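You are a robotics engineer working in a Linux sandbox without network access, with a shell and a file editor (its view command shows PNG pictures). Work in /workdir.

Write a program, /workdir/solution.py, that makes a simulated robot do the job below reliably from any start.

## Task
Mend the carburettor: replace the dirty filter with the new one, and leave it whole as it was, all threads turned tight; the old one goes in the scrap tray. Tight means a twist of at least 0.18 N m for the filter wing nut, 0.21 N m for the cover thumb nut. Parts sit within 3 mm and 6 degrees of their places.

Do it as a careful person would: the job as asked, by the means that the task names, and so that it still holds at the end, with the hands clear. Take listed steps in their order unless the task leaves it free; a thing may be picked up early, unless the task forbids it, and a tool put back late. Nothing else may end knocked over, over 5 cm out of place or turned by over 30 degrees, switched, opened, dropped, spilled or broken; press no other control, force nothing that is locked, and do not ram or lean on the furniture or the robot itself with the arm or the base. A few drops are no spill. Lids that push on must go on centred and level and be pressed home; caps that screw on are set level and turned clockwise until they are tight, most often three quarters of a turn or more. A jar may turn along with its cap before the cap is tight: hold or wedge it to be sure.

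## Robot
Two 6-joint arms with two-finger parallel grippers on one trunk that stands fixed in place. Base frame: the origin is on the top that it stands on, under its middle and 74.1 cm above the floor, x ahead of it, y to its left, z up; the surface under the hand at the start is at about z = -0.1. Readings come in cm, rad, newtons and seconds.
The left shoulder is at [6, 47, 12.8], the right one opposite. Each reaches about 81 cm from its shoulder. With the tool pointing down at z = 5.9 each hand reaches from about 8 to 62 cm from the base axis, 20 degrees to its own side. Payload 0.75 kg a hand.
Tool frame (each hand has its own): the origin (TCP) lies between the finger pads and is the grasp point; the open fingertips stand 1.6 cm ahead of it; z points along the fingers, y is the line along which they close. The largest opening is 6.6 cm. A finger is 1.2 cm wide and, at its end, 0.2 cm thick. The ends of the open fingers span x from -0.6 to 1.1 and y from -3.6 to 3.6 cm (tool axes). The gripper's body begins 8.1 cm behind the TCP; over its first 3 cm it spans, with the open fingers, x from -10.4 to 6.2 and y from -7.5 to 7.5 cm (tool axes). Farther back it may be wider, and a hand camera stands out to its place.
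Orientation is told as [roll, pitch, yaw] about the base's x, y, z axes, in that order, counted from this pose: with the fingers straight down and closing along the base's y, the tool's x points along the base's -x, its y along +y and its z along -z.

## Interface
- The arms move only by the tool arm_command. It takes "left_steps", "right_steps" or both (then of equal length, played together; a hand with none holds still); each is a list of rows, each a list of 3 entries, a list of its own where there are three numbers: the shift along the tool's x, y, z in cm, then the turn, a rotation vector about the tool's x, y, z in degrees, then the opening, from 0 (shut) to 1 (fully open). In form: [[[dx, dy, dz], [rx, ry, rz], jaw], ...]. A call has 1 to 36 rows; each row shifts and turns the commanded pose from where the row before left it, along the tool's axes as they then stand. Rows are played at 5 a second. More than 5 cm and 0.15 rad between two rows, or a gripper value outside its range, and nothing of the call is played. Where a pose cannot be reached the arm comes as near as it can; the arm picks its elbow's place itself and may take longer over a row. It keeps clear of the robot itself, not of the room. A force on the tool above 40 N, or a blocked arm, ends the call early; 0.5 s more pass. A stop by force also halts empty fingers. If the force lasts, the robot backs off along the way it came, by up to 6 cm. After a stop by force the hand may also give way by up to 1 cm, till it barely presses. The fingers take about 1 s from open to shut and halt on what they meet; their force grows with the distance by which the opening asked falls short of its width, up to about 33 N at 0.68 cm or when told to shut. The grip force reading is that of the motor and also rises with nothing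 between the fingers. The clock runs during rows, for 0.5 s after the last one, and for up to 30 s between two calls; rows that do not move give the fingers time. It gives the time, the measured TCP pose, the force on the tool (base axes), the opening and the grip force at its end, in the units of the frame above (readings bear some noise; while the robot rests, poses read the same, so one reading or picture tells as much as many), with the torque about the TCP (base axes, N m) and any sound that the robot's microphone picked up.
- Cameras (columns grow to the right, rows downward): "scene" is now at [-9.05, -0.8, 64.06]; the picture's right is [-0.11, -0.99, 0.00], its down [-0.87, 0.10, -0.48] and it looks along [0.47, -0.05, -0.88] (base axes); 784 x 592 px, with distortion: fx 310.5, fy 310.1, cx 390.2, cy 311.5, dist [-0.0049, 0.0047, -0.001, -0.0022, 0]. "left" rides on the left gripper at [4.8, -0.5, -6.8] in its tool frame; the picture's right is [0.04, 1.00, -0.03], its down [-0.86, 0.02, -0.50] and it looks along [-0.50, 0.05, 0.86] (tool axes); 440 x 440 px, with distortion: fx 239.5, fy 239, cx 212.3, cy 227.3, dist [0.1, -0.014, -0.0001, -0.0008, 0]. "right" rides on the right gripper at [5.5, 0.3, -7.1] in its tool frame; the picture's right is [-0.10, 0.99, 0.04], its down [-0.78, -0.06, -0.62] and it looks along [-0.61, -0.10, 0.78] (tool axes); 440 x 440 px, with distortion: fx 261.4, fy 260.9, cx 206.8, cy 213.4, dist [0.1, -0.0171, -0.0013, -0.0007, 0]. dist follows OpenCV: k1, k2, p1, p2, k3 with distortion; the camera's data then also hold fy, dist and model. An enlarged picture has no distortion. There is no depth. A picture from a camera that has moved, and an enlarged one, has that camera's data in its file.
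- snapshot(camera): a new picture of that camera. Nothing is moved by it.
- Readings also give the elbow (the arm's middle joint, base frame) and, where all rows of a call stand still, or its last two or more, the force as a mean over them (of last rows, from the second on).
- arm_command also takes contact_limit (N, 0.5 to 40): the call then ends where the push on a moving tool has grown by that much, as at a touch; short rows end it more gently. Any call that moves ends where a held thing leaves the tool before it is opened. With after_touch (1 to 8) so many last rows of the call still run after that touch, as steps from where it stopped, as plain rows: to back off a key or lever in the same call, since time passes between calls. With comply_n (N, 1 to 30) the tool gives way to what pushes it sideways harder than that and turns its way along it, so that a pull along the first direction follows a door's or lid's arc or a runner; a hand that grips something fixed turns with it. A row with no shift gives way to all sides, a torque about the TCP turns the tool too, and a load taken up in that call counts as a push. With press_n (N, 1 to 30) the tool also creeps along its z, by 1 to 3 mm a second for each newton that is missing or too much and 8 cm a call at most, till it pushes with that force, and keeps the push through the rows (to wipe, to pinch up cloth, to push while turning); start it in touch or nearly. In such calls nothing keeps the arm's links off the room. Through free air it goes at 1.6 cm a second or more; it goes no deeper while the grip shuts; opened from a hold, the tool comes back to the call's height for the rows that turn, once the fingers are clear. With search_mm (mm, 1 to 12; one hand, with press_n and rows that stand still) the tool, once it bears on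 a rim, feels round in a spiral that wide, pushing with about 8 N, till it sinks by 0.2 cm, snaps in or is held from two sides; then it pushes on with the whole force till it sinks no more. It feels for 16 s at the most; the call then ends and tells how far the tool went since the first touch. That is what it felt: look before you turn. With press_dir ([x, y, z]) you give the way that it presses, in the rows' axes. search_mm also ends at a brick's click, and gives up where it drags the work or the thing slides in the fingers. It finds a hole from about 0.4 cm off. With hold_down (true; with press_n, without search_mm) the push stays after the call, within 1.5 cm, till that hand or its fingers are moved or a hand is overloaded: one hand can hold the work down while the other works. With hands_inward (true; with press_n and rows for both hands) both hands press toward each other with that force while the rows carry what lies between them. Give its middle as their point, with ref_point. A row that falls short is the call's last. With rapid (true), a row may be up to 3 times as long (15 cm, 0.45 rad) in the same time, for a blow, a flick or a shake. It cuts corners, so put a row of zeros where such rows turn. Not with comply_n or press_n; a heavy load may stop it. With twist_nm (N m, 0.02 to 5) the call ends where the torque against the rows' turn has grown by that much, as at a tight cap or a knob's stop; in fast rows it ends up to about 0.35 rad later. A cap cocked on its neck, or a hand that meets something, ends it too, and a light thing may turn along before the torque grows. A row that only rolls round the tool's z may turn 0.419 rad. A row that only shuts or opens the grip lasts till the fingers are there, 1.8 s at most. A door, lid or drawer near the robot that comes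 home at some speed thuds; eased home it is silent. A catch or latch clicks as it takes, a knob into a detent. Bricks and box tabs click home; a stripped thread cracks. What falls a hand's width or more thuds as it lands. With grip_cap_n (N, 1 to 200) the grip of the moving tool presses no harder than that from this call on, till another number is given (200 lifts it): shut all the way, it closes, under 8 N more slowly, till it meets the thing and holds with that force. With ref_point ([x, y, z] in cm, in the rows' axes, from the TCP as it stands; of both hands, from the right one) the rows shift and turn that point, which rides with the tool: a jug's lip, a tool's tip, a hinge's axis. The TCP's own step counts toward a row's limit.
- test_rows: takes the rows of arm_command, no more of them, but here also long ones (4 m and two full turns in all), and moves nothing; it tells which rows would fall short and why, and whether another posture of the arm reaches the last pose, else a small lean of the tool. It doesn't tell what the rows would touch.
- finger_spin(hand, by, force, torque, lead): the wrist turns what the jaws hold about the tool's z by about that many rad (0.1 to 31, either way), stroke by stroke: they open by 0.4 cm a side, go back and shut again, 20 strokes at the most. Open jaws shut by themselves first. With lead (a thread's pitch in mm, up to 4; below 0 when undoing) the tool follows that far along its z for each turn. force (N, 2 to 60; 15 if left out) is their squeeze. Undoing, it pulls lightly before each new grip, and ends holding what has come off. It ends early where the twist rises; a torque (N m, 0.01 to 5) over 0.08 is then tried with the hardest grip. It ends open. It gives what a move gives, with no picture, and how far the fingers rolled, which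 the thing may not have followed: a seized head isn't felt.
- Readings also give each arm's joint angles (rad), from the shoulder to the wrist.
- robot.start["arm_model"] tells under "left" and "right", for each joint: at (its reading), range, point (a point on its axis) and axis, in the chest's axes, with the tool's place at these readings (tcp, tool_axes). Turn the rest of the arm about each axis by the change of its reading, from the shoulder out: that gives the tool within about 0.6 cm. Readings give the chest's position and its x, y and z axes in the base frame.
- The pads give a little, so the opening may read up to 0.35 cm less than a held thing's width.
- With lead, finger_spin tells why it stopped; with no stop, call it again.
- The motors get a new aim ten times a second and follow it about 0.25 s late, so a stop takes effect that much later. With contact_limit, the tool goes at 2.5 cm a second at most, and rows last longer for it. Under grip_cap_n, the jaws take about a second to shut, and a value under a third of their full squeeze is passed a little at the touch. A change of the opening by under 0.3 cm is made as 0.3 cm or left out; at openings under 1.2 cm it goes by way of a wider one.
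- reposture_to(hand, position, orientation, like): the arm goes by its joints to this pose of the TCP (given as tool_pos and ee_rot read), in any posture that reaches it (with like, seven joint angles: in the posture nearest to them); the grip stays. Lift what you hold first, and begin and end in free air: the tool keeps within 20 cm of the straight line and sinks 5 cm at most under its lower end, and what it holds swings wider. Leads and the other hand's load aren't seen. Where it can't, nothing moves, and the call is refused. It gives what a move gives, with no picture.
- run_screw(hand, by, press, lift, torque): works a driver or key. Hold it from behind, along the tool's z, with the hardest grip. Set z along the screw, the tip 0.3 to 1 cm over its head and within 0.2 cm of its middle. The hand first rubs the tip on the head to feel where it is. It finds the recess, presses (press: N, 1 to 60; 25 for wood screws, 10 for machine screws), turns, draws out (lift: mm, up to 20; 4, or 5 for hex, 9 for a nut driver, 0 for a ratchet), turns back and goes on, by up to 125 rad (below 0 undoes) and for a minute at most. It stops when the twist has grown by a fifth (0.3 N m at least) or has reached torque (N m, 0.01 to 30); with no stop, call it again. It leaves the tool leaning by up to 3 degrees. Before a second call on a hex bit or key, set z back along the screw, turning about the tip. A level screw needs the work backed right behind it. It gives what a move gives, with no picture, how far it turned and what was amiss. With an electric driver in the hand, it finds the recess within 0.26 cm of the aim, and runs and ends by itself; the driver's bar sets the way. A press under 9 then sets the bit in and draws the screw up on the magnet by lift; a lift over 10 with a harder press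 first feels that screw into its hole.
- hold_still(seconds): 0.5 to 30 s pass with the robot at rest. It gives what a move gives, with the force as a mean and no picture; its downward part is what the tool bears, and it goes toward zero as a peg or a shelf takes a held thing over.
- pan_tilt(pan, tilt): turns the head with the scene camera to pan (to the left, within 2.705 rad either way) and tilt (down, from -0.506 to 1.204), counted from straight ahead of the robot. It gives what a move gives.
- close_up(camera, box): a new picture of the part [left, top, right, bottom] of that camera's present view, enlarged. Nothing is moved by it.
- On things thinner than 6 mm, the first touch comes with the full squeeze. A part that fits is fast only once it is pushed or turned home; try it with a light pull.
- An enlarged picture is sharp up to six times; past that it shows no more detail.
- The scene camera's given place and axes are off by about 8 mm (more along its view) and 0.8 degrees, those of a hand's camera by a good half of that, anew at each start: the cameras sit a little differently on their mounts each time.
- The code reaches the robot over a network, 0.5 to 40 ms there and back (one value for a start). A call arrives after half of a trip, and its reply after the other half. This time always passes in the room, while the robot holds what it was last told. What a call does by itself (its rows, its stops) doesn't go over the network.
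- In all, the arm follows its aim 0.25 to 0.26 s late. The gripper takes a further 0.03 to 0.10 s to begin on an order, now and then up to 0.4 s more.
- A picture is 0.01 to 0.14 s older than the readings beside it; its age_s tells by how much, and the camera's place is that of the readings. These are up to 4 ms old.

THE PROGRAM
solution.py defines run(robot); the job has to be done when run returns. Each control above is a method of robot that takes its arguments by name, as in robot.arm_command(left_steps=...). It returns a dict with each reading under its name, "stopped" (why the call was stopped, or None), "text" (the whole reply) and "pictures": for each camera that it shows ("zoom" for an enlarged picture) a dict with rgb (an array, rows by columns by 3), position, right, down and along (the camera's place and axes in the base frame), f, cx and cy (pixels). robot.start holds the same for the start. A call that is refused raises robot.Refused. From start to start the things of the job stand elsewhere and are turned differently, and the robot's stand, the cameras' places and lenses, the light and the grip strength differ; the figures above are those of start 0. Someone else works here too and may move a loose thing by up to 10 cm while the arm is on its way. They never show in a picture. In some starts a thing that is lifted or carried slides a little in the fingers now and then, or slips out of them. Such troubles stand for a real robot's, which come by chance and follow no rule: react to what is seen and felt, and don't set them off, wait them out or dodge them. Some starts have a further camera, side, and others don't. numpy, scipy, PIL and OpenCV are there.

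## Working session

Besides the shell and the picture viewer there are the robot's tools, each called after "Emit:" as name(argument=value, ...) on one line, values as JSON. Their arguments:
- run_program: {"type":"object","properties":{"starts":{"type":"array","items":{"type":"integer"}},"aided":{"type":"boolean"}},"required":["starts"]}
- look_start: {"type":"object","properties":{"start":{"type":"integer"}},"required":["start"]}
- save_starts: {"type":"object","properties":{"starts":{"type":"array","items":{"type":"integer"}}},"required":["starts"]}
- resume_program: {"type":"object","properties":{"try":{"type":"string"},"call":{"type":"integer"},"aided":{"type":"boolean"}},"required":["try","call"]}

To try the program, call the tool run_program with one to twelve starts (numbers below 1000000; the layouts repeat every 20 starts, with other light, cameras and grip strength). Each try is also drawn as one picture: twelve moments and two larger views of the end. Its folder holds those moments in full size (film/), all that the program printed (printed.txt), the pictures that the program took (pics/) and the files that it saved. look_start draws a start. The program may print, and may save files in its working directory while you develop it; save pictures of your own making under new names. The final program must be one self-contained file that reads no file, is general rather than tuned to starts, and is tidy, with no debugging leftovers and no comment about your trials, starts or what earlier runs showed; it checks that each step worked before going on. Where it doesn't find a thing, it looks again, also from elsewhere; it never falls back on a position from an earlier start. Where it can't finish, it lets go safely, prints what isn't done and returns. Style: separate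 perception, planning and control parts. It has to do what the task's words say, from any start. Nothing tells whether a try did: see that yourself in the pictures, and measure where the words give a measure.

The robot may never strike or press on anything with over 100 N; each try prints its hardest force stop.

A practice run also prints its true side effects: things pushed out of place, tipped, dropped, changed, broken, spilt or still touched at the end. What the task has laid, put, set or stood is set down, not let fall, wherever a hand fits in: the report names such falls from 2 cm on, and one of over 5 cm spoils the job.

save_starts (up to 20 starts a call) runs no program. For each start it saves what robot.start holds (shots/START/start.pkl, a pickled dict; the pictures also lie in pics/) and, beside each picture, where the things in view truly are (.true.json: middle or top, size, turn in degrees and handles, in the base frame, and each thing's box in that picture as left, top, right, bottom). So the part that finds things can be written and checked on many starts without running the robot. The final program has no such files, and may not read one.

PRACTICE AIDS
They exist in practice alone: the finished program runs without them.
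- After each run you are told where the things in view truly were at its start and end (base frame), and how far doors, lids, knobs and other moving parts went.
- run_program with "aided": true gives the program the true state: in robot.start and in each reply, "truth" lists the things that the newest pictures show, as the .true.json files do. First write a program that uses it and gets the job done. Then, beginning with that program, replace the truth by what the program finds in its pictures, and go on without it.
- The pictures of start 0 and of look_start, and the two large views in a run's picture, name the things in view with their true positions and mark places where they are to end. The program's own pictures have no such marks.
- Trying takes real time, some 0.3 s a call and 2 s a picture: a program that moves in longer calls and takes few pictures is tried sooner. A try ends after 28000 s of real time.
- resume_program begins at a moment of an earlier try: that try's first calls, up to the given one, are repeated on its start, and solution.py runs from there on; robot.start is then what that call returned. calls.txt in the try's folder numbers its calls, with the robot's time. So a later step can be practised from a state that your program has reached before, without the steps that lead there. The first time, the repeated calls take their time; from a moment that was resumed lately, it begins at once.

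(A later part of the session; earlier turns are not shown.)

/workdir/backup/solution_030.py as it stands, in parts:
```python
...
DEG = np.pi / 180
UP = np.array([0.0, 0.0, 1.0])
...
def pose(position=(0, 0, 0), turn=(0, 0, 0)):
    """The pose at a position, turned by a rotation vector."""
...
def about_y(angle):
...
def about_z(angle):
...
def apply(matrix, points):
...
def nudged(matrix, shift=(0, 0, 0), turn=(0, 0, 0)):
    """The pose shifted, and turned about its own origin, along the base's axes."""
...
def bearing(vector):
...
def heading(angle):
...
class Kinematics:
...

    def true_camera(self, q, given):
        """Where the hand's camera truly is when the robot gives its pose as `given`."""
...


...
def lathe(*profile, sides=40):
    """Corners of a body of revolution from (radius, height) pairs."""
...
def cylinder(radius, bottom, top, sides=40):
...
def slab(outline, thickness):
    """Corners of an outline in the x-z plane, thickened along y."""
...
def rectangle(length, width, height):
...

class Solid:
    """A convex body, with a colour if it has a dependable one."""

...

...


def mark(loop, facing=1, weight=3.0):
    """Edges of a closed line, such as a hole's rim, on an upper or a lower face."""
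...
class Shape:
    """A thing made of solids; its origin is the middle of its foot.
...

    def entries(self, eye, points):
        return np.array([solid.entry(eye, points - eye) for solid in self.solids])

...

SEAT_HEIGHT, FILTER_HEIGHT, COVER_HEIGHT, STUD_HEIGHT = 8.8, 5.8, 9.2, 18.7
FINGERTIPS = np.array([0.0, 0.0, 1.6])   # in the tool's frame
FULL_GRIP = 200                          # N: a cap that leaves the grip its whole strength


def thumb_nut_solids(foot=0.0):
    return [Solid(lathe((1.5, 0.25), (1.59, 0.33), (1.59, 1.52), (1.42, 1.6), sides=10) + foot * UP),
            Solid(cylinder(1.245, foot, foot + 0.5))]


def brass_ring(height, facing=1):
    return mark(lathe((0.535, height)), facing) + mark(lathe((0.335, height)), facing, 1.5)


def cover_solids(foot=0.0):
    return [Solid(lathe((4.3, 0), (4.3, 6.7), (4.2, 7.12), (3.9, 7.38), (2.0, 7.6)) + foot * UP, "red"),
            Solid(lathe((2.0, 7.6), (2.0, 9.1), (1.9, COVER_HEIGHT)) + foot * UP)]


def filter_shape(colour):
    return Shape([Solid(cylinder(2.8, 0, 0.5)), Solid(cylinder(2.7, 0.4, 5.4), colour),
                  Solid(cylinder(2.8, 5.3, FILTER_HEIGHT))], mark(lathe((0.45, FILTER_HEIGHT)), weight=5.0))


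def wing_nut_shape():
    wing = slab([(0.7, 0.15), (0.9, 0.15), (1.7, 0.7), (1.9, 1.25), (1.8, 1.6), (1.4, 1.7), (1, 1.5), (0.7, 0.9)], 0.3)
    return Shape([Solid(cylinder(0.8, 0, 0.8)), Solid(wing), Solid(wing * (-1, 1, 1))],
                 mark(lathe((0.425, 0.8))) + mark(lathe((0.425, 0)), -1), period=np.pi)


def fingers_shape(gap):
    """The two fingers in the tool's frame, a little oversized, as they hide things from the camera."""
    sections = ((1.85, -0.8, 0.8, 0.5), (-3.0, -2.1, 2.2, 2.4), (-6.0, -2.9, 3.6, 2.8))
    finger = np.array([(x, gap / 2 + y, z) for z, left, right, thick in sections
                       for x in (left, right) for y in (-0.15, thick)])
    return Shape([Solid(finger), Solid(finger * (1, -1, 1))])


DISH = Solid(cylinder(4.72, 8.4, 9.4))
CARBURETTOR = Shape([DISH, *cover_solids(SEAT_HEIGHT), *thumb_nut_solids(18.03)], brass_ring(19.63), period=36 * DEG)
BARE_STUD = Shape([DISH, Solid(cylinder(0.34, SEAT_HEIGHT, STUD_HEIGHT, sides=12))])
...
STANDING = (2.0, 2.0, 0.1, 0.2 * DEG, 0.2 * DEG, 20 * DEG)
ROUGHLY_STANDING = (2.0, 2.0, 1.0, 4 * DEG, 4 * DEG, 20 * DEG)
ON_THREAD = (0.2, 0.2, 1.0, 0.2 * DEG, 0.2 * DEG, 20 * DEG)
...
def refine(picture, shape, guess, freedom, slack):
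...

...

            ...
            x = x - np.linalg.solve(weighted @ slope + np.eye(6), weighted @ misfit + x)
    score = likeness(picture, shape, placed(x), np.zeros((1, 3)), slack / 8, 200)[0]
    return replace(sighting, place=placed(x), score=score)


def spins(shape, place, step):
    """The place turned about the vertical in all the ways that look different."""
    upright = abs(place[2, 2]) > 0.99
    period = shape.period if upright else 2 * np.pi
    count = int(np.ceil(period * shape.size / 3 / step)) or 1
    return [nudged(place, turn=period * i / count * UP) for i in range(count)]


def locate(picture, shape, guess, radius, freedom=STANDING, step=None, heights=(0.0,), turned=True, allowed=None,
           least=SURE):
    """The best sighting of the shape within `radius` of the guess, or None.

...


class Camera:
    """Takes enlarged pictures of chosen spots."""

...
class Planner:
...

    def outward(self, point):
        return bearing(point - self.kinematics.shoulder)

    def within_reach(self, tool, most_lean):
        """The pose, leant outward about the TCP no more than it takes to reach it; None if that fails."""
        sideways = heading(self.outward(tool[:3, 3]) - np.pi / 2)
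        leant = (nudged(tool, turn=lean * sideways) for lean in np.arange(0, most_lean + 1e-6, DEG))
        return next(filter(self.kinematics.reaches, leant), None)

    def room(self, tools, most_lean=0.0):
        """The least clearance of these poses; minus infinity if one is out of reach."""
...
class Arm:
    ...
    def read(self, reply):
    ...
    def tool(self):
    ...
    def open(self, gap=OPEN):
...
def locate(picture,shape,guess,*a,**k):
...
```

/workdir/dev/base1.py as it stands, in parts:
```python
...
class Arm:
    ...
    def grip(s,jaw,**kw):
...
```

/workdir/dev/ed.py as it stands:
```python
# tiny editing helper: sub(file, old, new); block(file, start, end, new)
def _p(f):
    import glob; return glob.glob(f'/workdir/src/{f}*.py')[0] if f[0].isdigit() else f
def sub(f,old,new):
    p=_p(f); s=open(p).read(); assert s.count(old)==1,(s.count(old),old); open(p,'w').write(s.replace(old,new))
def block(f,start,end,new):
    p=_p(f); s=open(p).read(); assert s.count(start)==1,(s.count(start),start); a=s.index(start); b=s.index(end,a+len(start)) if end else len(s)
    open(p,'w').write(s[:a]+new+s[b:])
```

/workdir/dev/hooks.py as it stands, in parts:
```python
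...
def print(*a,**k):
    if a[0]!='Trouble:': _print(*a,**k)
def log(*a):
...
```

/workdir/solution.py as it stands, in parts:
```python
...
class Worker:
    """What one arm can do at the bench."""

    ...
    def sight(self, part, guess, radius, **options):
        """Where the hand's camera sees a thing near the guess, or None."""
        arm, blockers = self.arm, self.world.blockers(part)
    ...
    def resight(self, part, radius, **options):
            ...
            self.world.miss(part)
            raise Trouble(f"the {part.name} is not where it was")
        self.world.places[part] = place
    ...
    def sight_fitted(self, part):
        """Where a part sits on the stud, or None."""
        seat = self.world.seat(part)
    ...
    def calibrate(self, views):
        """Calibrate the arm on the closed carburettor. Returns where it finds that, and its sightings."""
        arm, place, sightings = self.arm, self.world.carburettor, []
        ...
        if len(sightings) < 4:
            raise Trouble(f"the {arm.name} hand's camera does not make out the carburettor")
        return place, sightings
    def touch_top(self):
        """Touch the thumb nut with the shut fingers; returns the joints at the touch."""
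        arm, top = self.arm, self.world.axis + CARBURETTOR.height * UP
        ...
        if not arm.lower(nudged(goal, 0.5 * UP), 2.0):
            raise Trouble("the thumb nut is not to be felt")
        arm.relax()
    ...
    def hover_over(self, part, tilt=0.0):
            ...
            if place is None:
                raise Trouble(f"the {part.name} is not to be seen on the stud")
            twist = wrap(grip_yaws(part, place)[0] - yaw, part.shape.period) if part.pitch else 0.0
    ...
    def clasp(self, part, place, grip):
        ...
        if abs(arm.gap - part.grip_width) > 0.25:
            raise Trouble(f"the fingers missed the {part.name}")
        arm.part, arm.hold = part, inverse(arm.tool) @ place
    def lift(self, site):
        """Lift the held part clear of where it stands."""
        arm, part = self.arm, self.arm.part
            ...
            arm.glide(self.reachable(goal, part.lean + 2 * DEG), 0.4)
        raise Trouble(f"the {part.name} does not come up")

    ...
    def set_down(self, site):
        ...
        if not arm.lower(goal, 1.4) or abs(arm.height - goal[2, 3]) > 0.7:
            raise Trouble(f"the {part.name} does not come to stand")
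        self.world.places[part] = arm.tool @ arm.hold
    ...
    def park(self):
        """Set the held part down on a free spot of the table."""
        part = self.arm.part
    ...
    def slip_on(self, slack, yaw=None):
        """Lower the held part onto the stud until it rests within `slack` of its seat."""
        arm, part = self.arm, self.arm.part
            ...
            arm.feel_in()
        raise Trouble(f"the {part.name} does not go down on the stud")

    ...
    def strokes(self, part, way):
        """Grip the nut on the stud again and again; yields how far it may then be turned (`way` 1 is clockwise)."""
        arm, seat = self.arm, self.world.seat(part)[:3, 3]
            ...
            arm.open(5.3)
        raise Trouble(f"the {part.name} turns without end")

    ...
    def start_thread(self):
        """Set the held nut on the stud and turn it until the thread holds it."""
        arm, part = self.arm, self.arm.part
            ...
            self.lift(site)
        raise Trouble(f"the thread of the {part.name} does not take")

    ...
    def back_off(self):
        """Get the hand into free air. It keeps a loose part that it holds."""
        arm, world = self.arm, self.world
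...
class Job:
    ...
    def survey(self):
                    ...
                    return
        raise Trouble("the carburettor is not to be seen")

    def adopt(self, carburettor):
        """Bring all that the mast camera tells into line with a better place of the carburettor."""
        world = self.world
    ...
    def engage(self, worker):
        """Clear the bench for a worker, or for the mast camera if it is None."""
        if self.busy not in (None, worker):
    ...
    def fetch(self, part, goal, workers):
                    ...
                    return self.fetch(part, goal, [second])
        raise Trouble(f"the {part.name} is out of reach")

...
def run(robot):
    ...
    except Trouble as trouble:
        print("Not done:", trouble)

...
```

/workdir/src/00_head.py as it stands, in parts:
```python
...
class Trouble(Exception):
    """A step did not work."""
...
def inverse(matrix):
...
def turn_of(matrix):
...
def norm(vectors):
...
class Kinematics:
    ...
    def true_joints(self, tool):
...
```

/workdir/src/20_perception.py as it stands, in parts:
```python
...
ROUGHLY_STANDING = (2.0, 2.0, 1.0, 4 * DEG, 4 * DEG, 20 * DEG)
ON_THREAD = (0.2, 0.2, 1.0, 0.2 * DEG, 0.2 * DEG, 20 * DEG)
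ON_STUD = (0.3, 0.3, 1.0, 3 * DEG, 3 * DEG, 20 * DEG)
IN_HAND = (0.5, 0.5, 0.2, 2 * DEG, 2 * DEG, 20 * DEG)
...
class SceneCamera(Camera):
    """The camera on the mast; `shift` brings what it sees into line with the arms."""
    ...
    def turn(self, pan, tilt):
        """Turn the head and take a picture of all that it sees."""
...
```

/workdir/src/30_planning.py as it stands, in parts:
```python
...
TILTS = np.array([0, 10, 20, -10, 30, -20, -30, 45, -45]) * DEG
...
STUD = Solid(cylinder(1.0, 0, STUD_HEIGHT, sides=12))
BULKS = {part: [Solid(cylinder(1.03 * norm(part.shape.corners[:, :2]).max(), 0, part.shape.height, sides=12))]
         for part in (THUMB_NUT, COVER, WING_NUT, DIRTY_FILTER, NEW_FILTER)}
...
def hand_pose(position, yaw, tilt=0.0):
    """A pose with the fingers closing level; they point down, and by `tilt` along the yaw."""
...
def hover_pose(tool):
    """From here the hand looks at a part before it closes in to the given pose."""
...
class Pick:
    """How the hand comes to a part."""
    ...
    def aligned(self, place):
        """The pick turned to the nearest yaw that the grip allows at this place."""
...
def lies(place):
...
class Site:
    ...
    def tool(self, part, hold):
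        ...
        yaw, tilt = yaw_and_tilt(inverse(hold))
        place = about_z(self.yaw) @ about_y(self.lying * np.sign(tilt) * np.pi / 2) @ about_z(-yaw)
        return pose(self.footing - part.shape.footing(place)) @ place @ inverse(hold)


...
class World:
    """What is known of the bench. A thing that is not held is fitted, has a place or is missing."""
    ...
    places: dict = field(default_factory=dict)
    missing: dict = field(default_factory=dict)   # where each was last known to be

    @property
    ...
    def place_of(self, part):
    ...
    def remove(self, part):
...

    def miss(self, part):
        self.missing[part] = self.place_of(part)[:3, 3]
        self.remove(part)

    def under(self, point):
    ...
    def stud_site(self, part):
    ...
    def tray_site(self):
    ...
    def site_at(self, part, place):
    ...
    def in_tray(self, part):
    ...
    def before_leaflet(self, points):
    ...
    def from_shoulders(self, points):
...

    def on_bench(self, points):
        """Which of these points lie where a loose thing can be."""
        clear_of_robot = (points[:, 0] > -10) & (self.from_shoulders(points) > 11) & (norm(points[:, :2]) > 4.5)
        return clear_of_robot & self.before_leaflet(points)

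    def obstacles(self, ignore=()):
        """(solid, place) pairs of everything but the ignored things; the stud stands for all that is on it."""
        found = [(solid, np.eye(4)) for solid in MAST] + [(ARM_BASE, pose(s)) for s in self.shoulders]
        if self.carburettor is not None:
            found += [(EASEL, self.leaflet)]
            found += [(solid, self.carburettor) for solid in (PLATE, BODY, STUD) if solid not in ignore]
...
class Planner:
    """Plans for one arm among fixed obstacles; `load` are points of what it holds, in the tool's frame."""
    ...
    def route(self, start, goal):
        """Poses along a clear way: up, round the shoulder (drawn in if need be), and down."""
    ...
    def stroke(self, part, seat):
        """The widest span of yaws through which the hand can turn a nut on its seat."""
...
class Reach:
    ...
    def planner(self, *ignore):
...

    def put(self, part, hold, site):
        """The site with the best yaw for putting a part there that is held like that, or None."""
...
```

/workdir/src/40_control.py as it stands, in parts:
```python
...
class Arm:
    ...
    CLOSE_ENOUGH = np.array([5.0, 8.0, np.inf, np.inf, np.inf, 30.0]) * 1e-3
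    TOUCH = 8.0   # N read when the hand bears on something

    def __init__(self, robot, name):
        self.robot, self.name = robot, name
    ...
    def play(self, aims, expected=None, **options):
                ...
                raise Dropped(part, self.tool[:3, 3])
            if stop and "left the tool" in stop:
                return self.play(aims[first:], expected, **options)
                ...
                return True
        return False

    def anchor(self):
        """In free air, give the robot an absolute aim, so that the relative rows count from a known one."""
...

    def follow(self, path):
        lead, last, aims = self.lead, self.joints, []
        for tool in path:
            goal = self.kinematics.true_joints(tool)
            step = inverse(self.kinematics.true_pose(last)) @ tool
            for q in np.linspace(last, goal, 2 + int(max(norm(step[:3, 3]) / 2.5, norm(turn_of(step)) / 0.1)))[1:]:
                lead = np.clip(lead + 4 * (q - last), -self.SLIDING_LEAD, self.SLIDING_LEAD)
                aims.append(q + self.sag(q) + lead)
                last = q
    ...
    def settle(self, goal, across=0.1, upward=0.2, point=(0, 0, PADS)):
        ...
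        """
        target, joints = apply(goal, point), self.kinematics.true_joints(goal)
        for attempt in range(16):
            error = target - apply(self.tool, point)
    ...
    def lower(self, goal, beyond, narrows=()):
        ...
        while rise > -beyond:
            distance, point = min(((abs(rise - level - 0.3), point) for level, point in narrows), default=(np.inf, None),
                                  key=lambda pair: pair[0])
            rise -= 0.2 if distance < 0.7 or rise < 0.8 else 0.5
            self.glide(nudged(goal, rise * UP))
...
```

```bash
cd /workdir && grep -n -A4 "^def grip_yaws" backup/solution_030.py && cat > /tmp/e1.py <<'EOF'
exec(open('/workdir/dev/ed.py').read())
sub('00','''    def true_camera(self, q, given):''','''    def outward(self, point):
        return bearing(point - self.shoulder)

    def within_reach(self, tool, most_lean):
        """The pose, leant outward about the TCP no more than it takes to reach it; None if that fails."""
        sideways = heading(self.outward(tool[:3, 3]) - np.pi / 2)
        leant = (nudged(tool, turn=lean * sideways) for lean in np.arange(0, most_lean + 1e-6, DEG))
        return next(filter(self.reaches, leant), None)

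    def true_camera(self, q, given):''')
sub('10','''class Solid:''','''def box(length, width, height):
    return np.vstack([rectangle(length, width, 0), rectangle(length, width, height)])


class Solid:''')
sub('10','''    def entries(self, eye, points):''','''    def footing(self, place):
        """The point under the shape's middle that is level with its lowest corner."""
        return np.r_[apply(place, self.middle)[:2], apply(place, self.corners)[:, 2].min()]

    def resting(self, footing, turned):
        """The shape's place when it is turned like this and rests on the footing."""
        return pose(footing - self.footing(turned)) @ turned

    def entries(self, eye, points):''')
block('10','SEAT_HEIGHT, FILTER_HEIGHT, COVER_HEIGHT, STUD_HEIGHT = ',None,'''SEAT_HEIGHT, FILTER_HEIGHT, COVER_HEIGHT, STUD_HEIGHT = 8.8, 5.8, 9.2, 18.7
FINGERTIPS = np.array([0.0, 0.0, 1.6])   # in the tool's frame
FULL_GRIP = 200                          # N: a cap that leaves the grip its whole strength


@dataclass(frozen=True)
class Grip:
    """Where and how hard the finger pads hold a part."""
    height: float              # over the part's foot
    width: float
    force: float = FULL_GRIP
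    yaw: float = None          # of the hand against the part, where it matters
    most_tilt: float = np.pi   # of the hand against the part's axis
    firm: bool = True          # whether the part can be fitted with it


@dataclass(frozen=True, eq=False)
class Part:
    """A loose thing."""
    name: str
    shape: Shape
    tumbles: tuple = ()     # how else it can rest: by what angle it is tipped, and rolled about its axis
    grips: tuple = ()       # the first is for fitting it, the last for picking it up when it lies
    seat: float = 0.0       # height of its foot over the table when it is fitted
    holes: tuple = (0.0,)   # heights over its foot of the holes that the stud must find
    pitch: float = 0.0      # of its thread, if it is a nut

    @property
    def lean(self):
        """How far it may lean on the stud."""
        return 5 * DEG if self.pitch else 0.0

    def rests(self, footing):
        """The places in which it can rest on a footing, the upright one first."""
        return [self.shape.resting(footing, about_y(tip) @ about_z(roll)) for tip, roll in ((0, 0), *self.tumbles)]

    def turning_grip(self, way):
        """The grip for turning it clockwise (1) or back (-1)."""
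        return [grip for grip in self.grips if grip.firm][0 if way > 0 else -1]


ON_SIDE, ON_HEAD = (90 * DEG, 0), (180 * DEG, 0)


def thumb_nut_solids(foot=0.0):
    return [Solid(lathe((1.5, 0.25), (1.59, 0.33), (1.59, 1.52), (1.42, 1.6), sides=10) + foot * UP),
            Solid(cylinder(1.245, foot, foot + 0.5))]


def brass_ring(height, facing=1):
    return mark(lathe((0.535, height)), facing) + mark(lathe((0.335, height)), facing, 1.5)


def cover_solids(foot=0.0):
    return [Solid(lathe((4.3, 0), (4.3, 6.7), (4.2, 7.12), (3.9, 7.38), (2.0, 7.6)) + foot * UP, "red"),
            Solid(lathe((2.0, 7.6), (2.0, 9.1), (1.9, COVER_HEIGHT)) + foot * UP)]


def thumb_nut():
    shape = Shape(thumb_nut_solids(), brass_ring(1.6) + brass_ring(0, -1), period=36 * DEG)
    return Part("thumb nut", shape, (ON_SIDE, ON_HEAD), (Grip(1.05, 2.95),), SEAT_HEIGHT + COVER_HEIGHT, pitch=0.1)


def cover():
    shape = Shape(cover_solids(), mark(lathe((0.36, COVER_HEIGHT)), weight=5.0))
    return Part("cover", shape, (ON_SIDE,), (Grip(8.6, 3.9, 28, most_tilt=50 * DEG),), SEAT_HEIGHT, holes=(8.75,))


def wing_nut():
    wing = slab([(0.7, 0.15), (0.9, 0.15), (1.7, 0.7), (1.9, 1.25), (1.8, 1.6), (1.4, 1.7), (1, 1.5), (0.7, 0.9)], 0.3)
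    shape = Shape([Solid(cylinder(0.8, 0, 0.8)), Solid(wing), Solid(wing * (-1, 1, 1))],
                  mark(lathe((0.425, 0.8))) + mark(lathe((0.425, 0)), -1), period=np.pi)
    tumbles = ((90 * DEG, 71 * DEG), (90 * DEG, 109 * DEG), (126 * DEG, 90 * DEG))
    by_hub = [Grip(0.85, 1.42, yaw=side * 22.5 * DEG) for side in (-1, 1)]
    by_wing_tips = Grip(1.15, 3.65, 15, yaw=90 * DEG, firm=False)
    return Part("wing nut", shape, tumbles, (*by_hub, by_wing_tips), SEAT_HEIGHT + FILTER_HEIGHT, pitch=0.125)


def air_filter(name, colour):
    shape = Shape([Solid(cylinder(2.8, 0, 0.5)), Solid(cylinder(2.7, 0.4, 5.4), colour),
                   Solid(cylinder(2.8, 5.3, FILTER_HEIGHT))],
                  mark(lathe((0.45, FILTER_HEIGHT)), 1, 5.0) + mark(lathe((0.45, 0)), -1, 5.0))
    return Part(name, shape, (ON_SIDE,), (Grip(4.4, 5.5, 18),), SEAT_HEIGHT, holes=(0.0, 5.3))


def fingers_shape(gap):
    """The two fingers in the tool's frame, a little oversized, as they hide things from the camera."""
    sections = ((1.85, -0.8, 0.8, 0.5), (-3.0, -2.1, 2.2, 2.4), (-6.0, -2.9, 3.6, 2.8))
    finger = np.array([(x, gap / 2 + y, z) for z, left, right, thick in sections
                       for x in (left, right) for y in (0, thick)])
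    return Shape([Solid(finger), Solid(finger * (1, -1, 1))])


THUMB_NUT, COVER, WING_NUT = thumb_nut(), cover(), wing_nut()
DIRTY_FILTER, NEW_FILTER = air_filter("dirty filter", "dark"), air_filter("new filter", "yellow")
TRAY = Part("scrap tray", Shape([Solid(box(13, 11, 3.2), "blue")], mark(rectangle(12, 10, 3.2), 1, 0.5), period=np.pi))
DISH = Solid(cylinder(4.72, 8.4, 9.4))
CARBURETTOR = Shape([DISH, *cover_solids(SEAT_HEIGHT), *thumb_nut_solids(18.03)], brass_ring(19.63), period=36 * DEG)
BARE_STUD = Shape([DISH, Solid(cylinder(0.34, SEAT_HEIGHT, STUD_HEIGHT, sides=12))])
LEAFLET = Shape([Solid(slab([(0, 0.3), (15, 26.3), (0.1, 0.3)], 42))], period=2 * np.pi)
''')
block('20','def spins(','def locate(','''def spins(shape, place, step):
    """The place turned about the vertical in all the ways that look different."""
    upright = abs(place[2, 2]) > 0.99
    period, pivot = (shape.period, place[:3, 3]) if upright else (2 * np.pi, shape.footing(place))
    count = int(np.ceil(period * shape.size / 3 / step)) or 1
    return [pose(pivot, period * i / count * UP) @ pose(-pivot) @ place for i in range(count)]


''')
sub('20','np.zeros((1, 3)), slack / 8, 200)[0]','np.zeros((1, 3)), min(shape.size, 25) / 140, 200)[0]')
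sub('20','''class Camera:
''','''def locate_lost(picture, part, footing, radius, **options):
    """The best sighting of a part near the footing, whether it stands or has tumbled over; or None."""
    upright, *tumbled = (locate(picture, part.shape, rest, radius, RESTING, **options) for rest in part.rests(footing))
    return max(filter(None, (upright, *tumbled)), key=lambda s: s.score + 0.03 * (s is upright), default=None)


class Camera:
''')
sub('20','ROUGHLY_STANDING = ','RESTING = (2.0, 2.0, 0.15, 1.5 * DEG, 1.5 * DEG, 20 * DEG)\nROUGHLY_STANDING = ')
EOF
python /tmp/e1.py; cat dev/off.py; ls runs | tail -30
```

```text
599:def grip_yaws(part, place, way=1):
600-    """The hand's yaws for holding a nut by its flats, so that the fingers lie behind any wings when it turns that way."""
601-    return bearing(place[:, 0]) - way * part.flats + np.arange(0, 2 * np.pi - 1e-6, part.shape.period)
602-
603-
# offline helpers: library + picture loading + overlays
import glob,os,sys,json,pickle,time
for _f in sorted(glob.glob('/workdir/src/*.py')): exec(compile(open(_f).read(),_f,'exec'))
np.set_printoptions(precision=2,suppress=True,linewidth=200)
sys.path.insert(0,'/workdir/dev'); from mont import mont
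def load(path):
    d=json.load(open(path+'.json')); d['rgb']=cv2.imread(path+'.png')[...,::-1].copy(); return d
def overlay(pic,items,text='',up=1):
    im=cv2.resize((255*(pic.rgb[...,::-1]/255)**.8).astype(np.uint8),None,fx=up,fy=up)
    for shape,place,*c in items:
        P,N,_=pic.outline(shape,place,260)
        for u in pic.project(apply(place,P)): cv2.circle(im,tuple((((u+.5)*up-.5)*16).astype(int)),14,c[0] if c else (0,255,0),-1,cv2.LINE_AA,4)
    cv2.putText(im,text,(4,im.shape[0]-8),0,.55*im.shape[1]/440,(0,255,255),2); return im

def recs(run):
    run=glob.glob(f'/workdir/runs/{run}')[0]
    R=pickle.load(open(run+'/recs.pkl','rb'))
    calls=[int(l.split()[0]) for l in open(run+'/calls.txt') if 'close_up' in l]
    files=sorted(glob.glob(run+'/pics/*_zoom.png'),key=lambda f:int(os.path.basename(f).split('_')[0]))
    fmap=dict(zip(calls,files))
    for r in R:
        r['file']=fmap.get(r['zoom']); r['run']=run
        g=globals().get(r['shape']); r['S']=getattr(g,'shape',g)
    return R
def picture(r):
    d=load(r['file'][:-4]); a=r['arm']
    return Picture(d,r['camera'],[(fingers_shape(a['gap']),a['tool'])] if a else [],r['joints'])
def plot(series,out='/tmp/m.png',W=1500,H=170,x=None):
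    im=np.full((H*len(series),W,3),255,np.uint8)
    for k,(name,ys) in enumerate(series):
        ys=np.atleast_2d(ys); lo,hi=np.nanpercentile(ys,.5),np.nanpercentile(ys,99.5); lo,hi=lo-.1*(hi-lo),hi+.1*(hi-lo)
        xs=np.arange(ys.shape[1]) if x is None else np.array(x); X=lambda v:int(60+(v-xs.min())/(np.ptp(xs))*(W-70)); Y=lambda v:int(k*H+H-(np.clip(v,lo,hi)-lo)/(hi-lo)*H)
        cv2.line(im,(0,k*H),(W,k*H),(0,0,0)); cv2.line(im,(60,Y(0)),(W,Y(0)),(180,180,180))
        for t in np.linspace(xs.min(),xs.max(),13): cv2.putText(im,f'{t:.0f}',(X(t),k*H+H-3),0,.35,(0,0,0))
        for y,c in zip(ys,[(255,0,0),(0,0,255),(0,160,0)]):
            for a,b in zip(xs,y):
                if np.isfinite(b): cv2.circle(im,(X(a),Y(b)),2,c,-1)
        cv2.putText(im,name,(2,k*H+H//2),0,.45,(0,0,0)); cv2.putText(im,f'{hi:.2f}',(2,k*H+14),0,.45,(0,0,0)); cv2.putText(im,f'{lo:.2f}',(2,k*H+H-4),0,.45,(0,0,0))
    cv2.imwrite(out,im)
def torques(K,q,F,M):
    T=K.nominal_pose(q); J=jacobian(lambda v:np.r_[K.nominal_pose(v)[:3,3]/100,turn_of(K.nominal_pose(v)@inverse(T))],q)
    return -J.T@np.r_[F,M]
021_start109
022_start110
022_start111
022_start112
022_start113
022_start114
022_start115
022_start116
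022_start117
022_start118
022_start119
023_start120
024_start120
024_start121
024_start122
024_start128
025_start122
026_start122
027_start123
027_start128
027_start132
027_start134
028_start132
030_start124
030_start125
030_start126
030_start127
030_start128
030_start132
031_start127
```

```bash
cd /workdir && cat > /tmp/e2.py <<'EOF'
exec(open('/workdir/dev/ed.py').read())
sub('30','''        place = about_z(self.yaw) @ about_y(self.lying * np.sign(tilt) * np.pi / 2) @ about_z(-yaw)
        return pose(self.footing - part.shape.footing(place)) @ place @ inverse(hold)
''','''        turned = about_z(self.yaw) @ about_y(self.lying * np.sign(tilt) * np.pi / 2) @ about_z(-yaw)
        return part.shape.resting(self.footing, turned) @ inverse(hold)
''')
sub('30','''    missing: dict = field(default_factory=dict)   # where each was last known to be
''','''    misses: dict = field(default_factory=dict)   # for a thing, where it was lost and where it was sought in vain
''')
sub('30','''    def miss(self, part):
        self.missing[part] = self.place_of(part)[:3, 3]
        self.remove(part)
''','''    def miss(self, part, position):
        self.misses.setdefault(part, []).append(self.under(position))
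        self.remove(part)
''')
block('30','    def on_bench(','    def obstacles(','''    def on_bench(self, points):
        clear_of_robot = (points[:, 0] > -10) & (self.from_shoulders(points) > 11) & (norm(points[:, :2]) > 4.5)
        return clear_of_robot & self.before_leaflet(points)

    def may_lie(self, part, points):
        """At which of these points a thing can be: on the bench, and not where it has been missed twice."""
        misses = sum(norm((points - miss)[:, :2]) < 2 for miss in self.misses.get(part, []))
        return self.on_bench(points) & (misses < 2)

''')
sub('30','''    def put(self, part, hold, site):''','''    def stud_yaws(self, part):
        """The least tilt at which the hand gets to a part on the stud, and the yaws for that, the best first."""
        for tilt in TILTS:
            picks = self.picks(part, self.world.seat(part), replace(part.grips[0], yaw=None), tilt)
            if picks:
                return picks
        raise Trouble(f"no room to get at the {part.name}")

    def put(self, part, hold, site):''')
sub('30','''    def stud_yaws(self, part):
        """The least tilt at which the hand gets to a part on the stud, and the yaws for that, the best first."""''','''    def stud_picks(self, part):
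        """The picks with the least tilt of the hand for a part on the stud, the best first."""''')

block('40','''            if stop and "left the tool" in stop:''','''        return False

    def anchor''','''            if stop and expected is not None and expected in stop:
                return True
            if stop and "left the tool" not in stop:
                raise Trouble(stop)
            if stop:
                break
''')
sub('40','''    def follow(self, path):
        lead, last, aims = self.lead, self.joints, []
        for tool in path:
            goal =''','''    def follow(self, path):
        """Go through these poses as far as they are within reach."""
        lead, last, aims = self.lead, self.joints, []
        for wanted in path:
            tool = self.kinematics.within_reach(wanted, self.MOST_LEAN)
            if tool is None:
                break
            goal =''')
sub('40','''    TOUCH = 8.0   # N read when the hand bears on something
''','''    TOUCH = 8.0   # N read when the hand bears on something
    MOST_LEAN = 20 * DEG
''')
sub('40','''        target, joints = apply(goal, point), self.kinematics.true_joints(goal)
''','''        leant = self.kinematics.within_reach(goal, self.MOST_LEAN)
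        target, joints = apply(goal, point), self.kinematics.true_joints(goal if leant is None else leant)
''')
sub('40','''            distance, point = min(((abs(rise - level - 0.3), point) for level, point in narrows), default=(np.inf, None),
                                  key=lambda pair: pair[0])
''','''            distances = [(abs(rise - level - 0.3), point) for level, point in narrows]
            distance, point = min(distances, key=lambda pair: pair[0], default=(np.inf, None))
''')
EOF
python /tmp/e2.py
cat > src/45_skills.py <<'EOF'


class Worker:
    """What one arm can do at the bench."""

    REST = (24, 0, 18)   # from the shoulder: clear of the bench and of the mast camera's view
    VIEWS = ((0, -1, 13), (0, -3, 17), (-5, -3, 16), (5, -3, 16), (0, 2, 24))   # in the camera's frame
    TIGHT = 0.36         # N m: the twist that the nuts get, well over the least that is asked

    def __init__(self, arm, world):
        self.arm, self.world = arm, world
        self.reach = Reach(arm.kinematics, world)

    # ---- going and looking

    def travel(self, goal):
        arm = self.arm
        if not arm.aim_known:
            arm.anchor()
        load = apply(arm.hold, BULKS[arm.part][0].corners) if arm.part else ()
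        arm.follow(Planner(arm.kinematics, self.world.obstacles(), arm.gap, load).route(arm.tool, goal))

    def rest(self):
        self.travel(hand_pose(self.arm.kinematics.shoulder + self.REST, 0))

    def look(self, part, guess, radius):
        """A picture of the hand's camera in which to seek a thing near the guess."""
        arm, blockers = self.arm, self.world.blockers(part)
        if arm.part and arm.part is not part:
            blockers.append((arm.part.shape, arm.tool @ arm.hold))
        return arm.look(apply(guess, part.shape.middle), 0.65 * part.shape.size + radius, blockers)

    def sight(self, part, guess, radius, **options):
        """Where the hand's camera sees a thing near the guess, or None."""
        sighting = locate(self.look(part, guess, radius), part.shape, guess, radius, fineness=FINE, **options)
        return sighting and sighting.place

    def sight_loose(self, part):
        """Bring the place of a thing on the table up to date, and return it."""
        world, guess = self.world, self.world.places[part]
        if part is TRAY:
            place = self.sight(part, guess, 1.8, least=0.3, turned=False)
        elif part in world.misses:
            sighting = locate_lost(self.look(part, guess, 2), part, world.under(part.shape.footing(guess)), 2,
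                                   fineness=FINE, heights=(0, 0.3, 0.6))
            place = sighting and sighting.place
        else:
            place = self.sight(part, guess, 2, turned=not lies(guess))
        if place is None:
            world.miss(part, guess[:3, 3])
            raise Trouble(f"the {part.name} is not where it was")
        world.places[part] = place
        world.misses.pop(part, None)
        return place

    def sight_fitted(self, part):
        """Where a part sits on the stud, or None."""
        seat = self.world.seat(part)
        if part.pitch:
            heights = np.arange(-0.3, STUD_HEIGHT - part.seat + 0.2, 0.12)
            return self.sight(part, seat, 0.2, freedom=ON_THREAD, heights=heights, least=0.35)
        return self.sight(part, seat, 0.4, freedom=ON_STUD, heights=np.arange(-0.3, 1.7, 0.15), least=0.35)

    def seek_on_stud(self, part):
        """Look for a part on the stud, from several sides if need be. Returns its place or None."""
        for pick in self.reach.stud_picks(part)[:9:3]:
            self.travel(hover_pose(pick.tool(self.world.seat(part))))
            place = self.sight_fitted(part)
            if place is not None:
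                return place
        return None

    def inspect(self, part):
        """The place of a part that should be on the stud."""
        place = self.seek_on_stud(part)
        if place is None:
            self.world.miss(part, self.world.axis)
            raise Trouble(f"the {part.name} is not to be seen on the stud")
        return place

    def is_seated(self, part):
        place = self.inspect(part)
        return norm(place[:3, 3] - self.world.seat(part)[:3, 3]) < 0.35 and norm(place[:2, 2]) < 3 * DEG

    # ---- calibrating

    def calibrate(self, views):
        """Calibrate the arm on the closed carburettor. Returns where it finds that, and its sightings."""
        arm, place, sightings = self.arm, self.world.carburettor, []
        for tool in self.reach.planner().viewpoints(arm.mount, self.world.axis + 17 * UP, self.VIEWS, 2 * views):
            self.travel(tool)
            doubt = 1.5 if len(sightings) > 2 else 4.0
            picture = arm.look(apply(place, 16 * UP), 6 + doubt)
            sighting = locate(picture, CARBURETTOR, place, doubt, ROUGHLY_STANDING, fineness=37,
                              heights=np.linspace(-0.5, 0.5, 5) * doubt, least=0.55)
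            if sighting:
                sightings.append(sighting)
                place, errors = calibrate(arm.kinematics, arm.mount, sightings)
                while max(errors) > 2 and len(sightings) > 1:
                    del sightings[np.argmax(errors)]
                    place, errors = calibrate(arm.kinematics, arm.mount, sightings)
                if len(sightings) == views:
                    break
        if len(sightings) < 4:
            raise Trouble(f"the {arm.name} hand's camera does not make out the carburettor")
        return place, sightings

    def touch_top(self):
        """Touch the thumb nut with the shut fingers; returns the joints at the touch."""
        arm, top = self.arm, self.world.axis + CARBURETTOR.height * UP
        goal = hand_pose(top, self.reach.stud_picks(THUMB_NUT)[0].yaw) @ pose(-FINGERTIPS)
        above = nudged(goal, 3 * UP)
        self.travel(above)
        arm.shut(FULL_GRIP)
        if not arm.lower(nudged(goal, 0.5 * UP), 2.0):
            raise Trouble("the thumb nut is not to be felt")
        arm.relax()
        touch = arm.joints
        arm.glide(above)
        arm.open()
        return touch

    # ---- taking

    def clasp(self, pick, place):
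        arm, part, tool = self.arm, pick.part, pick.tool(place)
        arm.glide(tool)
        arm.settle(tool, *((0.04, 0.08) if part.pitch else (0.12, 0.15)))
        arm.shut(pick.grip.force)
        if abs(arm.gap - pick.grip.width) > 0.3:
            raise Trouble(f"the fingers missed the {part.name}")
        arm.part, arm.hold = part, inverse(arm.tool) @ place

    def lift(self):
        """Lift the held part clear of where it stands."""
        arm, part, place = self.arm, self.arm.part, self.arm.tool @ self.arm.hold
        site = self.world.site_at(part, place)
        goal = nudged(arm.tool, (site.footing - part.shape.footing(place) + site.lift) * UP)
        for _ in range(3):
            if arm.height < goal[2, 3] - 0.5:
                arm.glide(goal, 0.4)
        if arm.height < goal[2, 3] - 0.5:
            raise Trouble(f"the {part.name} does not come up")
        self.world.remove(part)

    def take(self, pick):
        """Take a part and lift it. False if it turns out to lie otherwise than the pick was planned for."""
        world, part = self.world, pick.part
        planned = pick.tool(world.place_of(part))
        self.travel(hover_pose(planned))
        if part in world.fitted:
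            place = self.sight_fitted(part)
            if place is None:
                place = self.inspect(part)
                self.travel(hover_pose(planned))
        else:
            place = self.sight_loose(part)
            pick = pick.aligned(place)
            change = inverse(planned) @ pick.tool(place)
            if norm(change[:3, 3]) > 0.7 or norm(turn_of(change)) > 15 * DEG:
                return False
        self.clasp(pick, place)
        self.lift()
        return True

    def check_hold(self):
        """See whether the held part has slid in the fingers."""
        arm = self.arm
        place = self.sight(arm.part, arm.tool @ arm.hold, 0.8, freedom=IN_HAND, heights=np.arange(-4, 3) * 0.2,
                           turned=False)
        if place is not None:
            arm.hold = inverse(arm.tool) @ place

    # ---- putting

    def carry_to(self, site):
        """Bring the held part over a site. Returns the hand's pose for having it there."""
        arm = self.arm
        self.travel(nudged(site.tool(arm.part, arm.hold), site.lift * UP))
        self.check_hold()
        return site.tool(arm.part, arm.hold)

    def let_go(self):
        self.arm.relax()
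        self.arm.open()
        self.arm.glide(hover_pose(self.arm.tool))

    def set_down(self, site):
        arm, part = self.arm, self.arm.part
        goal = self.carry_to(site)
        if not arm.lower(goal, 1.8) or abs(arm.height - goal[2, 3]) > 1.1:
            raise Trouble(f"the {part.name} does not come to stand")
        self.world.places[part] = part.shape.resting(self.world.under(part.shape.footing(arm.tool @ arm.hold))
                                                     + (site.footing - self.world.axis) * UP, goal @ arm.hold)
        self.let_go()

    def park(self):
        """Set the held part down on a free spot of the table."""
        self.set_down(self.reach.parking(self.arm.part, self.arm.hold))

    def slip_on(self, site, slack):
        """Lower the held part onto the stud until it rests within `slack` of its seat."""
        arm, part = self.arm, self.arm.part
        goal = self.carry_to(site)
        if part.pitch and (norm(arm.hold[:2, 3]) > 0.4 or norm(arm.hold[:2, 2]) > 8 * DEG):
            raise Trouble(f"the {part.name} has slid in the fingers")
        arm.settle(nudged(goal, (site.lift - 0.5) * UP), 0.06, 0.2, apply(arm.hold, part.holes[0] * UP))
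        for _ in range(3):
            arm.lower(goal, 0.8, [(STUD_HEIGHT - part.seat - hole, apply(arm.hold, hole * UP)) for hole in part.holes])
            self.check_hold()
            if (arm.tool @ arm.hold)[2, 3] < site.footing[2] + slack:
                return
            goal = site.tool(part, arm.hold)
            arm.feel_in()
        raise Trouble(f"the {part.name} does not go down on the stud")

    def fit(self, site):
        self.slip_on(site, 0.35)
        self.world.fitted.append(self.arm.part)
        self.let_go()

    # ---- nuts

    def strokes(self, part, way):
        """Grip the nut on the stud again and again; yields how far it may then be turned (`way` 1 is clockwise)."""
        arm, seat, grip = self.arm, self.world.seat(part), part.turning_grip(way)
        end, start = self.reach.planner(STUD).stroke(part, seat)[::way]
        place = self.inspect(part)
        rise, spin = place[2, 3] - seat[2, 3], bearing(place[:, 0])
        for _ in range(24):
            place = nudged(seat, max(rise, 0) * UP, spin * UP)
            pick = Pick(part, grip, start if grip.yaw is None else start - way * np.pi / 2).aligned(place)
            arm.roll(arm.kinematics.true_joints(pick.tool(place))[5] - arm.joints[5])
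            self.clasp(pick, place)
            before = arm.joints[5]
            yield pick.yaw - end
            turned = arm.joints[5] - before
            rise, spin = rise - part.pitch * turned / (2 * np.pi), spin - turned
            arm.relax()
            arm.open(5.3)
        raise Trouble(f"the {part.name} turns without end")

    def unscrew(self, part):
        for angle in self.strokes(part, -1):
            self.arm.roll(angle, 12 * DEG)
            if self.arm.tug():
                return self.lift()

    def start_thread(self):
        """Set the held nut on the stud and turn it until the thread holds it."""
        arm, part = self.arm, self.arm.part
        end, start = self.reach.planner(STUD).stroke(part, self.world.seat(part))
        for _ in range(3):
            self.slip_on(replace(self.world.stud_site(part), yaw=start), 1.3)
            arm.roll(start - end, 8 * DEG, twist_nm=0.2)
            if not arm.tug():
                self.world.fitted.append(part)
                return self.let_go()
            self.lift()
        raise Trouble(f"the thread of the {part.name} does not take")

    def tighten(self, part):
        """Run a nut down until it stops, then twist it tight; the twist of the free run counts as friction."""
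        arm, free_run = self.arm, []
        for angle in self.strokes(part, 1):
            end = arm.joints[5] + angle
            if not arm.roll(angle - 20 * DEG, 6 * DEG, twist_nm=0.2):
                free_run.append(abs(arm.twist))
                if len(free_run) == 1 and arm.tug():
                    self.lift()
                    raise Trouble(f"the {part.name} is not on the thread")
                continue
            friction = np.median(free_run) if free_run else 0.15
            if arm.wind_up(self.TIGHT + friction, end) - friction > 0.8 * self.TIGHT:
                return self.let_go()

    # ---- after a trouble

    def back_off(self):
        """Get the hand into free air. It keeps a loose part that it holds."""
        if self.arm.part is None or self.arm.part in self.world.fitted:
            self.let_go()
        else:
            self.lift()
EOF
cat > src/50_job.py <<'EOF'


# ======================================================================================
# The job
# ======================================================================================

class Job:
    TRIES = 8

    def __init__(self, robot):
        arms = [Arm(robot, name) for name in ("left", "right")]
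        self.world = World([arm.kinematics.shoulder for arm in arms])
        self.workers = [Worker(arm, self.world) for arm in arms]
        self.scene = SceneCamera(robot)
        self.busy = None   # the worker whose arm is over the bench
        self.troubles = (Trouble, robot.Refused)

    @property
    def fitter(self):
        """The worker nearest to the carburettor."""
        return self.workers[0]

    def holder(self, part):
        return next((worker for worker in self.workers if worker.arm.part is part), None)

    def engage(self, worker):
        """Clear the bench for a worker, or for the mast camera if it is None."""
        if self.busy not in (None, worker):
            self.busy.rest()
        self.busy = worker
        return worker

    # ---- getting to know the bench

    def survey(self):
        world = self.world
        for worker in self.workers:
            worker.rest()
        for pan in (0, 0.4, -0.4):
            leaflet = locate(self.scene.turn(pan, 1.0), LEAFLET, pose((40, 0, 0)), 35, ROUGHLY_STANDING, FINE)
            if leaflet:
                world.leaflet = leaflet.place
                picture = self.scene.look(20 * heading(2 * pan), 33)
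                carburettor = locate(picture, CARBURETTOR, pose(BENCH), 35, allowed=world.before_leaflet)
                if carburettor:
                    world.carburettor, world.fitted = carburettor.place, [DIRTY_FILTER, WING_NUT, COVER, THUMB_NUT]
                    return
        raise Trouble("the carburettor is not to be seen")

    def adopt(self, carburettor):
        """Bring all that the mast camera tells into line with a better place of the carburettor."""
        world = self.world
        shift = carburettor[:3, 3] - world.axis
        world.carburettor, world.leaflet = carburettor, nudged(world.leaflet, shift)
        self.scene.shift = self.scene.shift + shift

    def calibrate(self):
        self.workers.sort(key=lambda worker: norm(worker.arm.kinematics.shoulder - self.world.axis))
        fitter, helper = self.workers
        place, sightings = self.engage(fitter).calibrate(9)
        self.adopt(place)
        self.adopt(calibrate(fitter.arm.kinematics, fitter.arm.mount, sightings, fitter.touch_top())[0])
        place, _ = self.engage(helper).calibrate(6)
        helper.arm.kinematics.shift += self.world.axis - place[:3, 3]

    def views(self, part, near):
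        """Pictures in which to seek a thing, the likeliest first, each with the middle and the radius of the search."""
        world, blockers = self.world, self.world.blockers(part)
        radius = 13 if part.pitch else 42
        for middle in world.tiles(near, radius):
            self.engage(None)
            yield self.scene.look(middle, 0.8 * radius, blockers), middle, radius
        for middle, worker in itertools.product(world.tiles(near, 20)[:5], self.workers):
            for tool in worker.reach.planner().viewpoints(worker.arm.mount, middle, [(0, -5, 27), (0, -6, 36)], 3):
                self.engage(worker).travel(tool)
                yield worker.arm.look(middle, 20, blockers), middle, 22

    def find(self, part):
        world = self.world
        if part in world.places or part in world.fitted or self.holder(part):
            return
        near = world.misses[part][0] if part in world.misses else world.under(BENCH)
        if part in world.misses and part.grips and norm(near - world.axis) < 4:
            if self.engage(self.fitter).seek_on_stud(part) is not None:
                world.fitted.append(part)
                del world.misses[part]
                return
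        for picture, middle, radius in self.views(part, near):
            sighting = locate_lost(picture, part, middle, radius, allowed=partial(world.may_lie, part), least=0.5)
            if sighting:
                world.places[part] = sighting.place
                return
        raise Trouble(f"the {part.name} is not to be seen")

    def review(self, parts):
        """See with the mast camera whether these loose things have been moved."""
        world = self.world
        self.engage(None)
        for part in parts:
            place = world.places[part]
            picture = self.scene.look(place[:3, 3], 10 + part.shape.size / 2, world.blockers(part))
            sighting = locate(picture, part.shape, place, 12, least=0.55)
            if sighting and norm(part.shape.footing(sighting.place) - part.shape.footing(place)) > 1.5:
                world.places[part] = sighting.place

    # ---- moving parts

    def plan(self, part, goal, finishers):
        """The next carry on a part's way to the goal, its worker, and whether it is the last one."""
        workers = {worker.reach: worker for worker in self.workers}
        for stops in range(3):
            carry = plan_carry(list(workers), [worker.reach for worker in finishers], part, self.world.place_of(part),
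                               goal, stops)
            if carry:
                return carry, workers[carry.reach], stops == 0
        raise Trouble(f"the {part.name} is out of reach")

    def fetch(self, part, goal, finishers):
        """Get a part into the hand of one of the finishers. Returns that one, and the goal with the hand's yaw."""
        holder = self.holder(part)
        if holder:
            self.engage(holder).park()
        self.find(part)
        for _ in range(8):
            carry, worker, last = self.plan(part, goal, finishers)
            if self.engage(worker).take(carry.pick):
                if last:
                    return worker, carry.site
                worker.set_down(carry.site)
        raise Trouble(f"the {part.name} cannot be got hold of")

    def take_off(self, part):
        self.find(part)
        if part in self.world.fitted and part.pitch:
            self.engage(self.fitter).unscrew(part)
        elif part in self.world.fitted:
            self.fetch(part, self.world.stud_site(part), [self.fitter])
        if self.holder(part):
            self.engage(self.holder(part)).park()

    def scrap(self, part):
        world = self.world
        self.find(TRAY)
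        self.find(part)
        if part in world.places and world.in_tray(part):
            return
        worker, site = self.fetch(part, world.tray_site(), self.workers)
        worker.carry_to(site)
        worker.sight_loose(TRAY)
        worker.set_down(replace(site, footing=world.tray_site().footing))
        worker.sight_loose(part)
        self.review([TRAY])
        if not world.in_tray(part):
            raise Trouble(f"the {part.name} is not in the tray")

    def put_on(self, part):
        world, fitter = self.world, self.fitter
        self.find(part)
        if part not in world.fitted:
            _, site = self.fetch(part, world.stud_site(part), [fitter])
            if part.pitch:
                fitter.start_thread()
            else:
                fitter.fit(site)
        if part.pitch:
            self.engage(fitter).tighten(part)
        if not self.engage(fitter).is_seated(part):
            self.take_off(part)
            raise Trouble(f"the {part.name} did not go down to its seat")

    def withdraw(self):
        for worker in self.workers:
            if worker.arm.part:
                self.engage(worker).park()
        self.engage(None)

    # ---- the order of the work

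    def persist(self, step):
        """Do a step; after a trouble, go on with it from where things then stand. True if it gets done."""
        for attempt in range(self.TRIES):
            try:
                if attempt and self.busy:
                    self.busy.back_off()
                    self.review(self.world.places)
                step()
                return True
            except self.troubles as trouble:
                print("Trouble:", trouble)
                if isinstance(trouble, Dropped):
                    self.world.miss(trouble.part, trouble.position)
        return False

    def steps(self):
        return [("find the carburettor", self.survey), ("calibrate the arms", self.calibrate),
                *((f"find the {part.name}", partial(self.find, part)) for part in (TRAY, NEW_FILTER)),
                *((f"take off the {part.name}", partial(self.take_off, part)) for part in (THUMB_NUT, COVER, WING_NUT)),
                ("put the dirty filter in the scrap tray", partial(self.scrap, DIRTY_FILTER)),
                *((f"fit the {part.name}", partial(self.put_on, part))
                  for part in (NEW_FILTER, WING_NUT, COVER, THUMB_NUT))]


def run(robot):
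    job = Job(robot)
    left = [name for name, _ in itertools.dropwhile(lambda named: job.persist(named[1]), job.steps())]
    if not job.persist(job.withdraw):
        left.append("take the hands clear")
    print("Not done: " + "; ".join(left) if left else "Done.")
EOF
```

```text
(no output)
```

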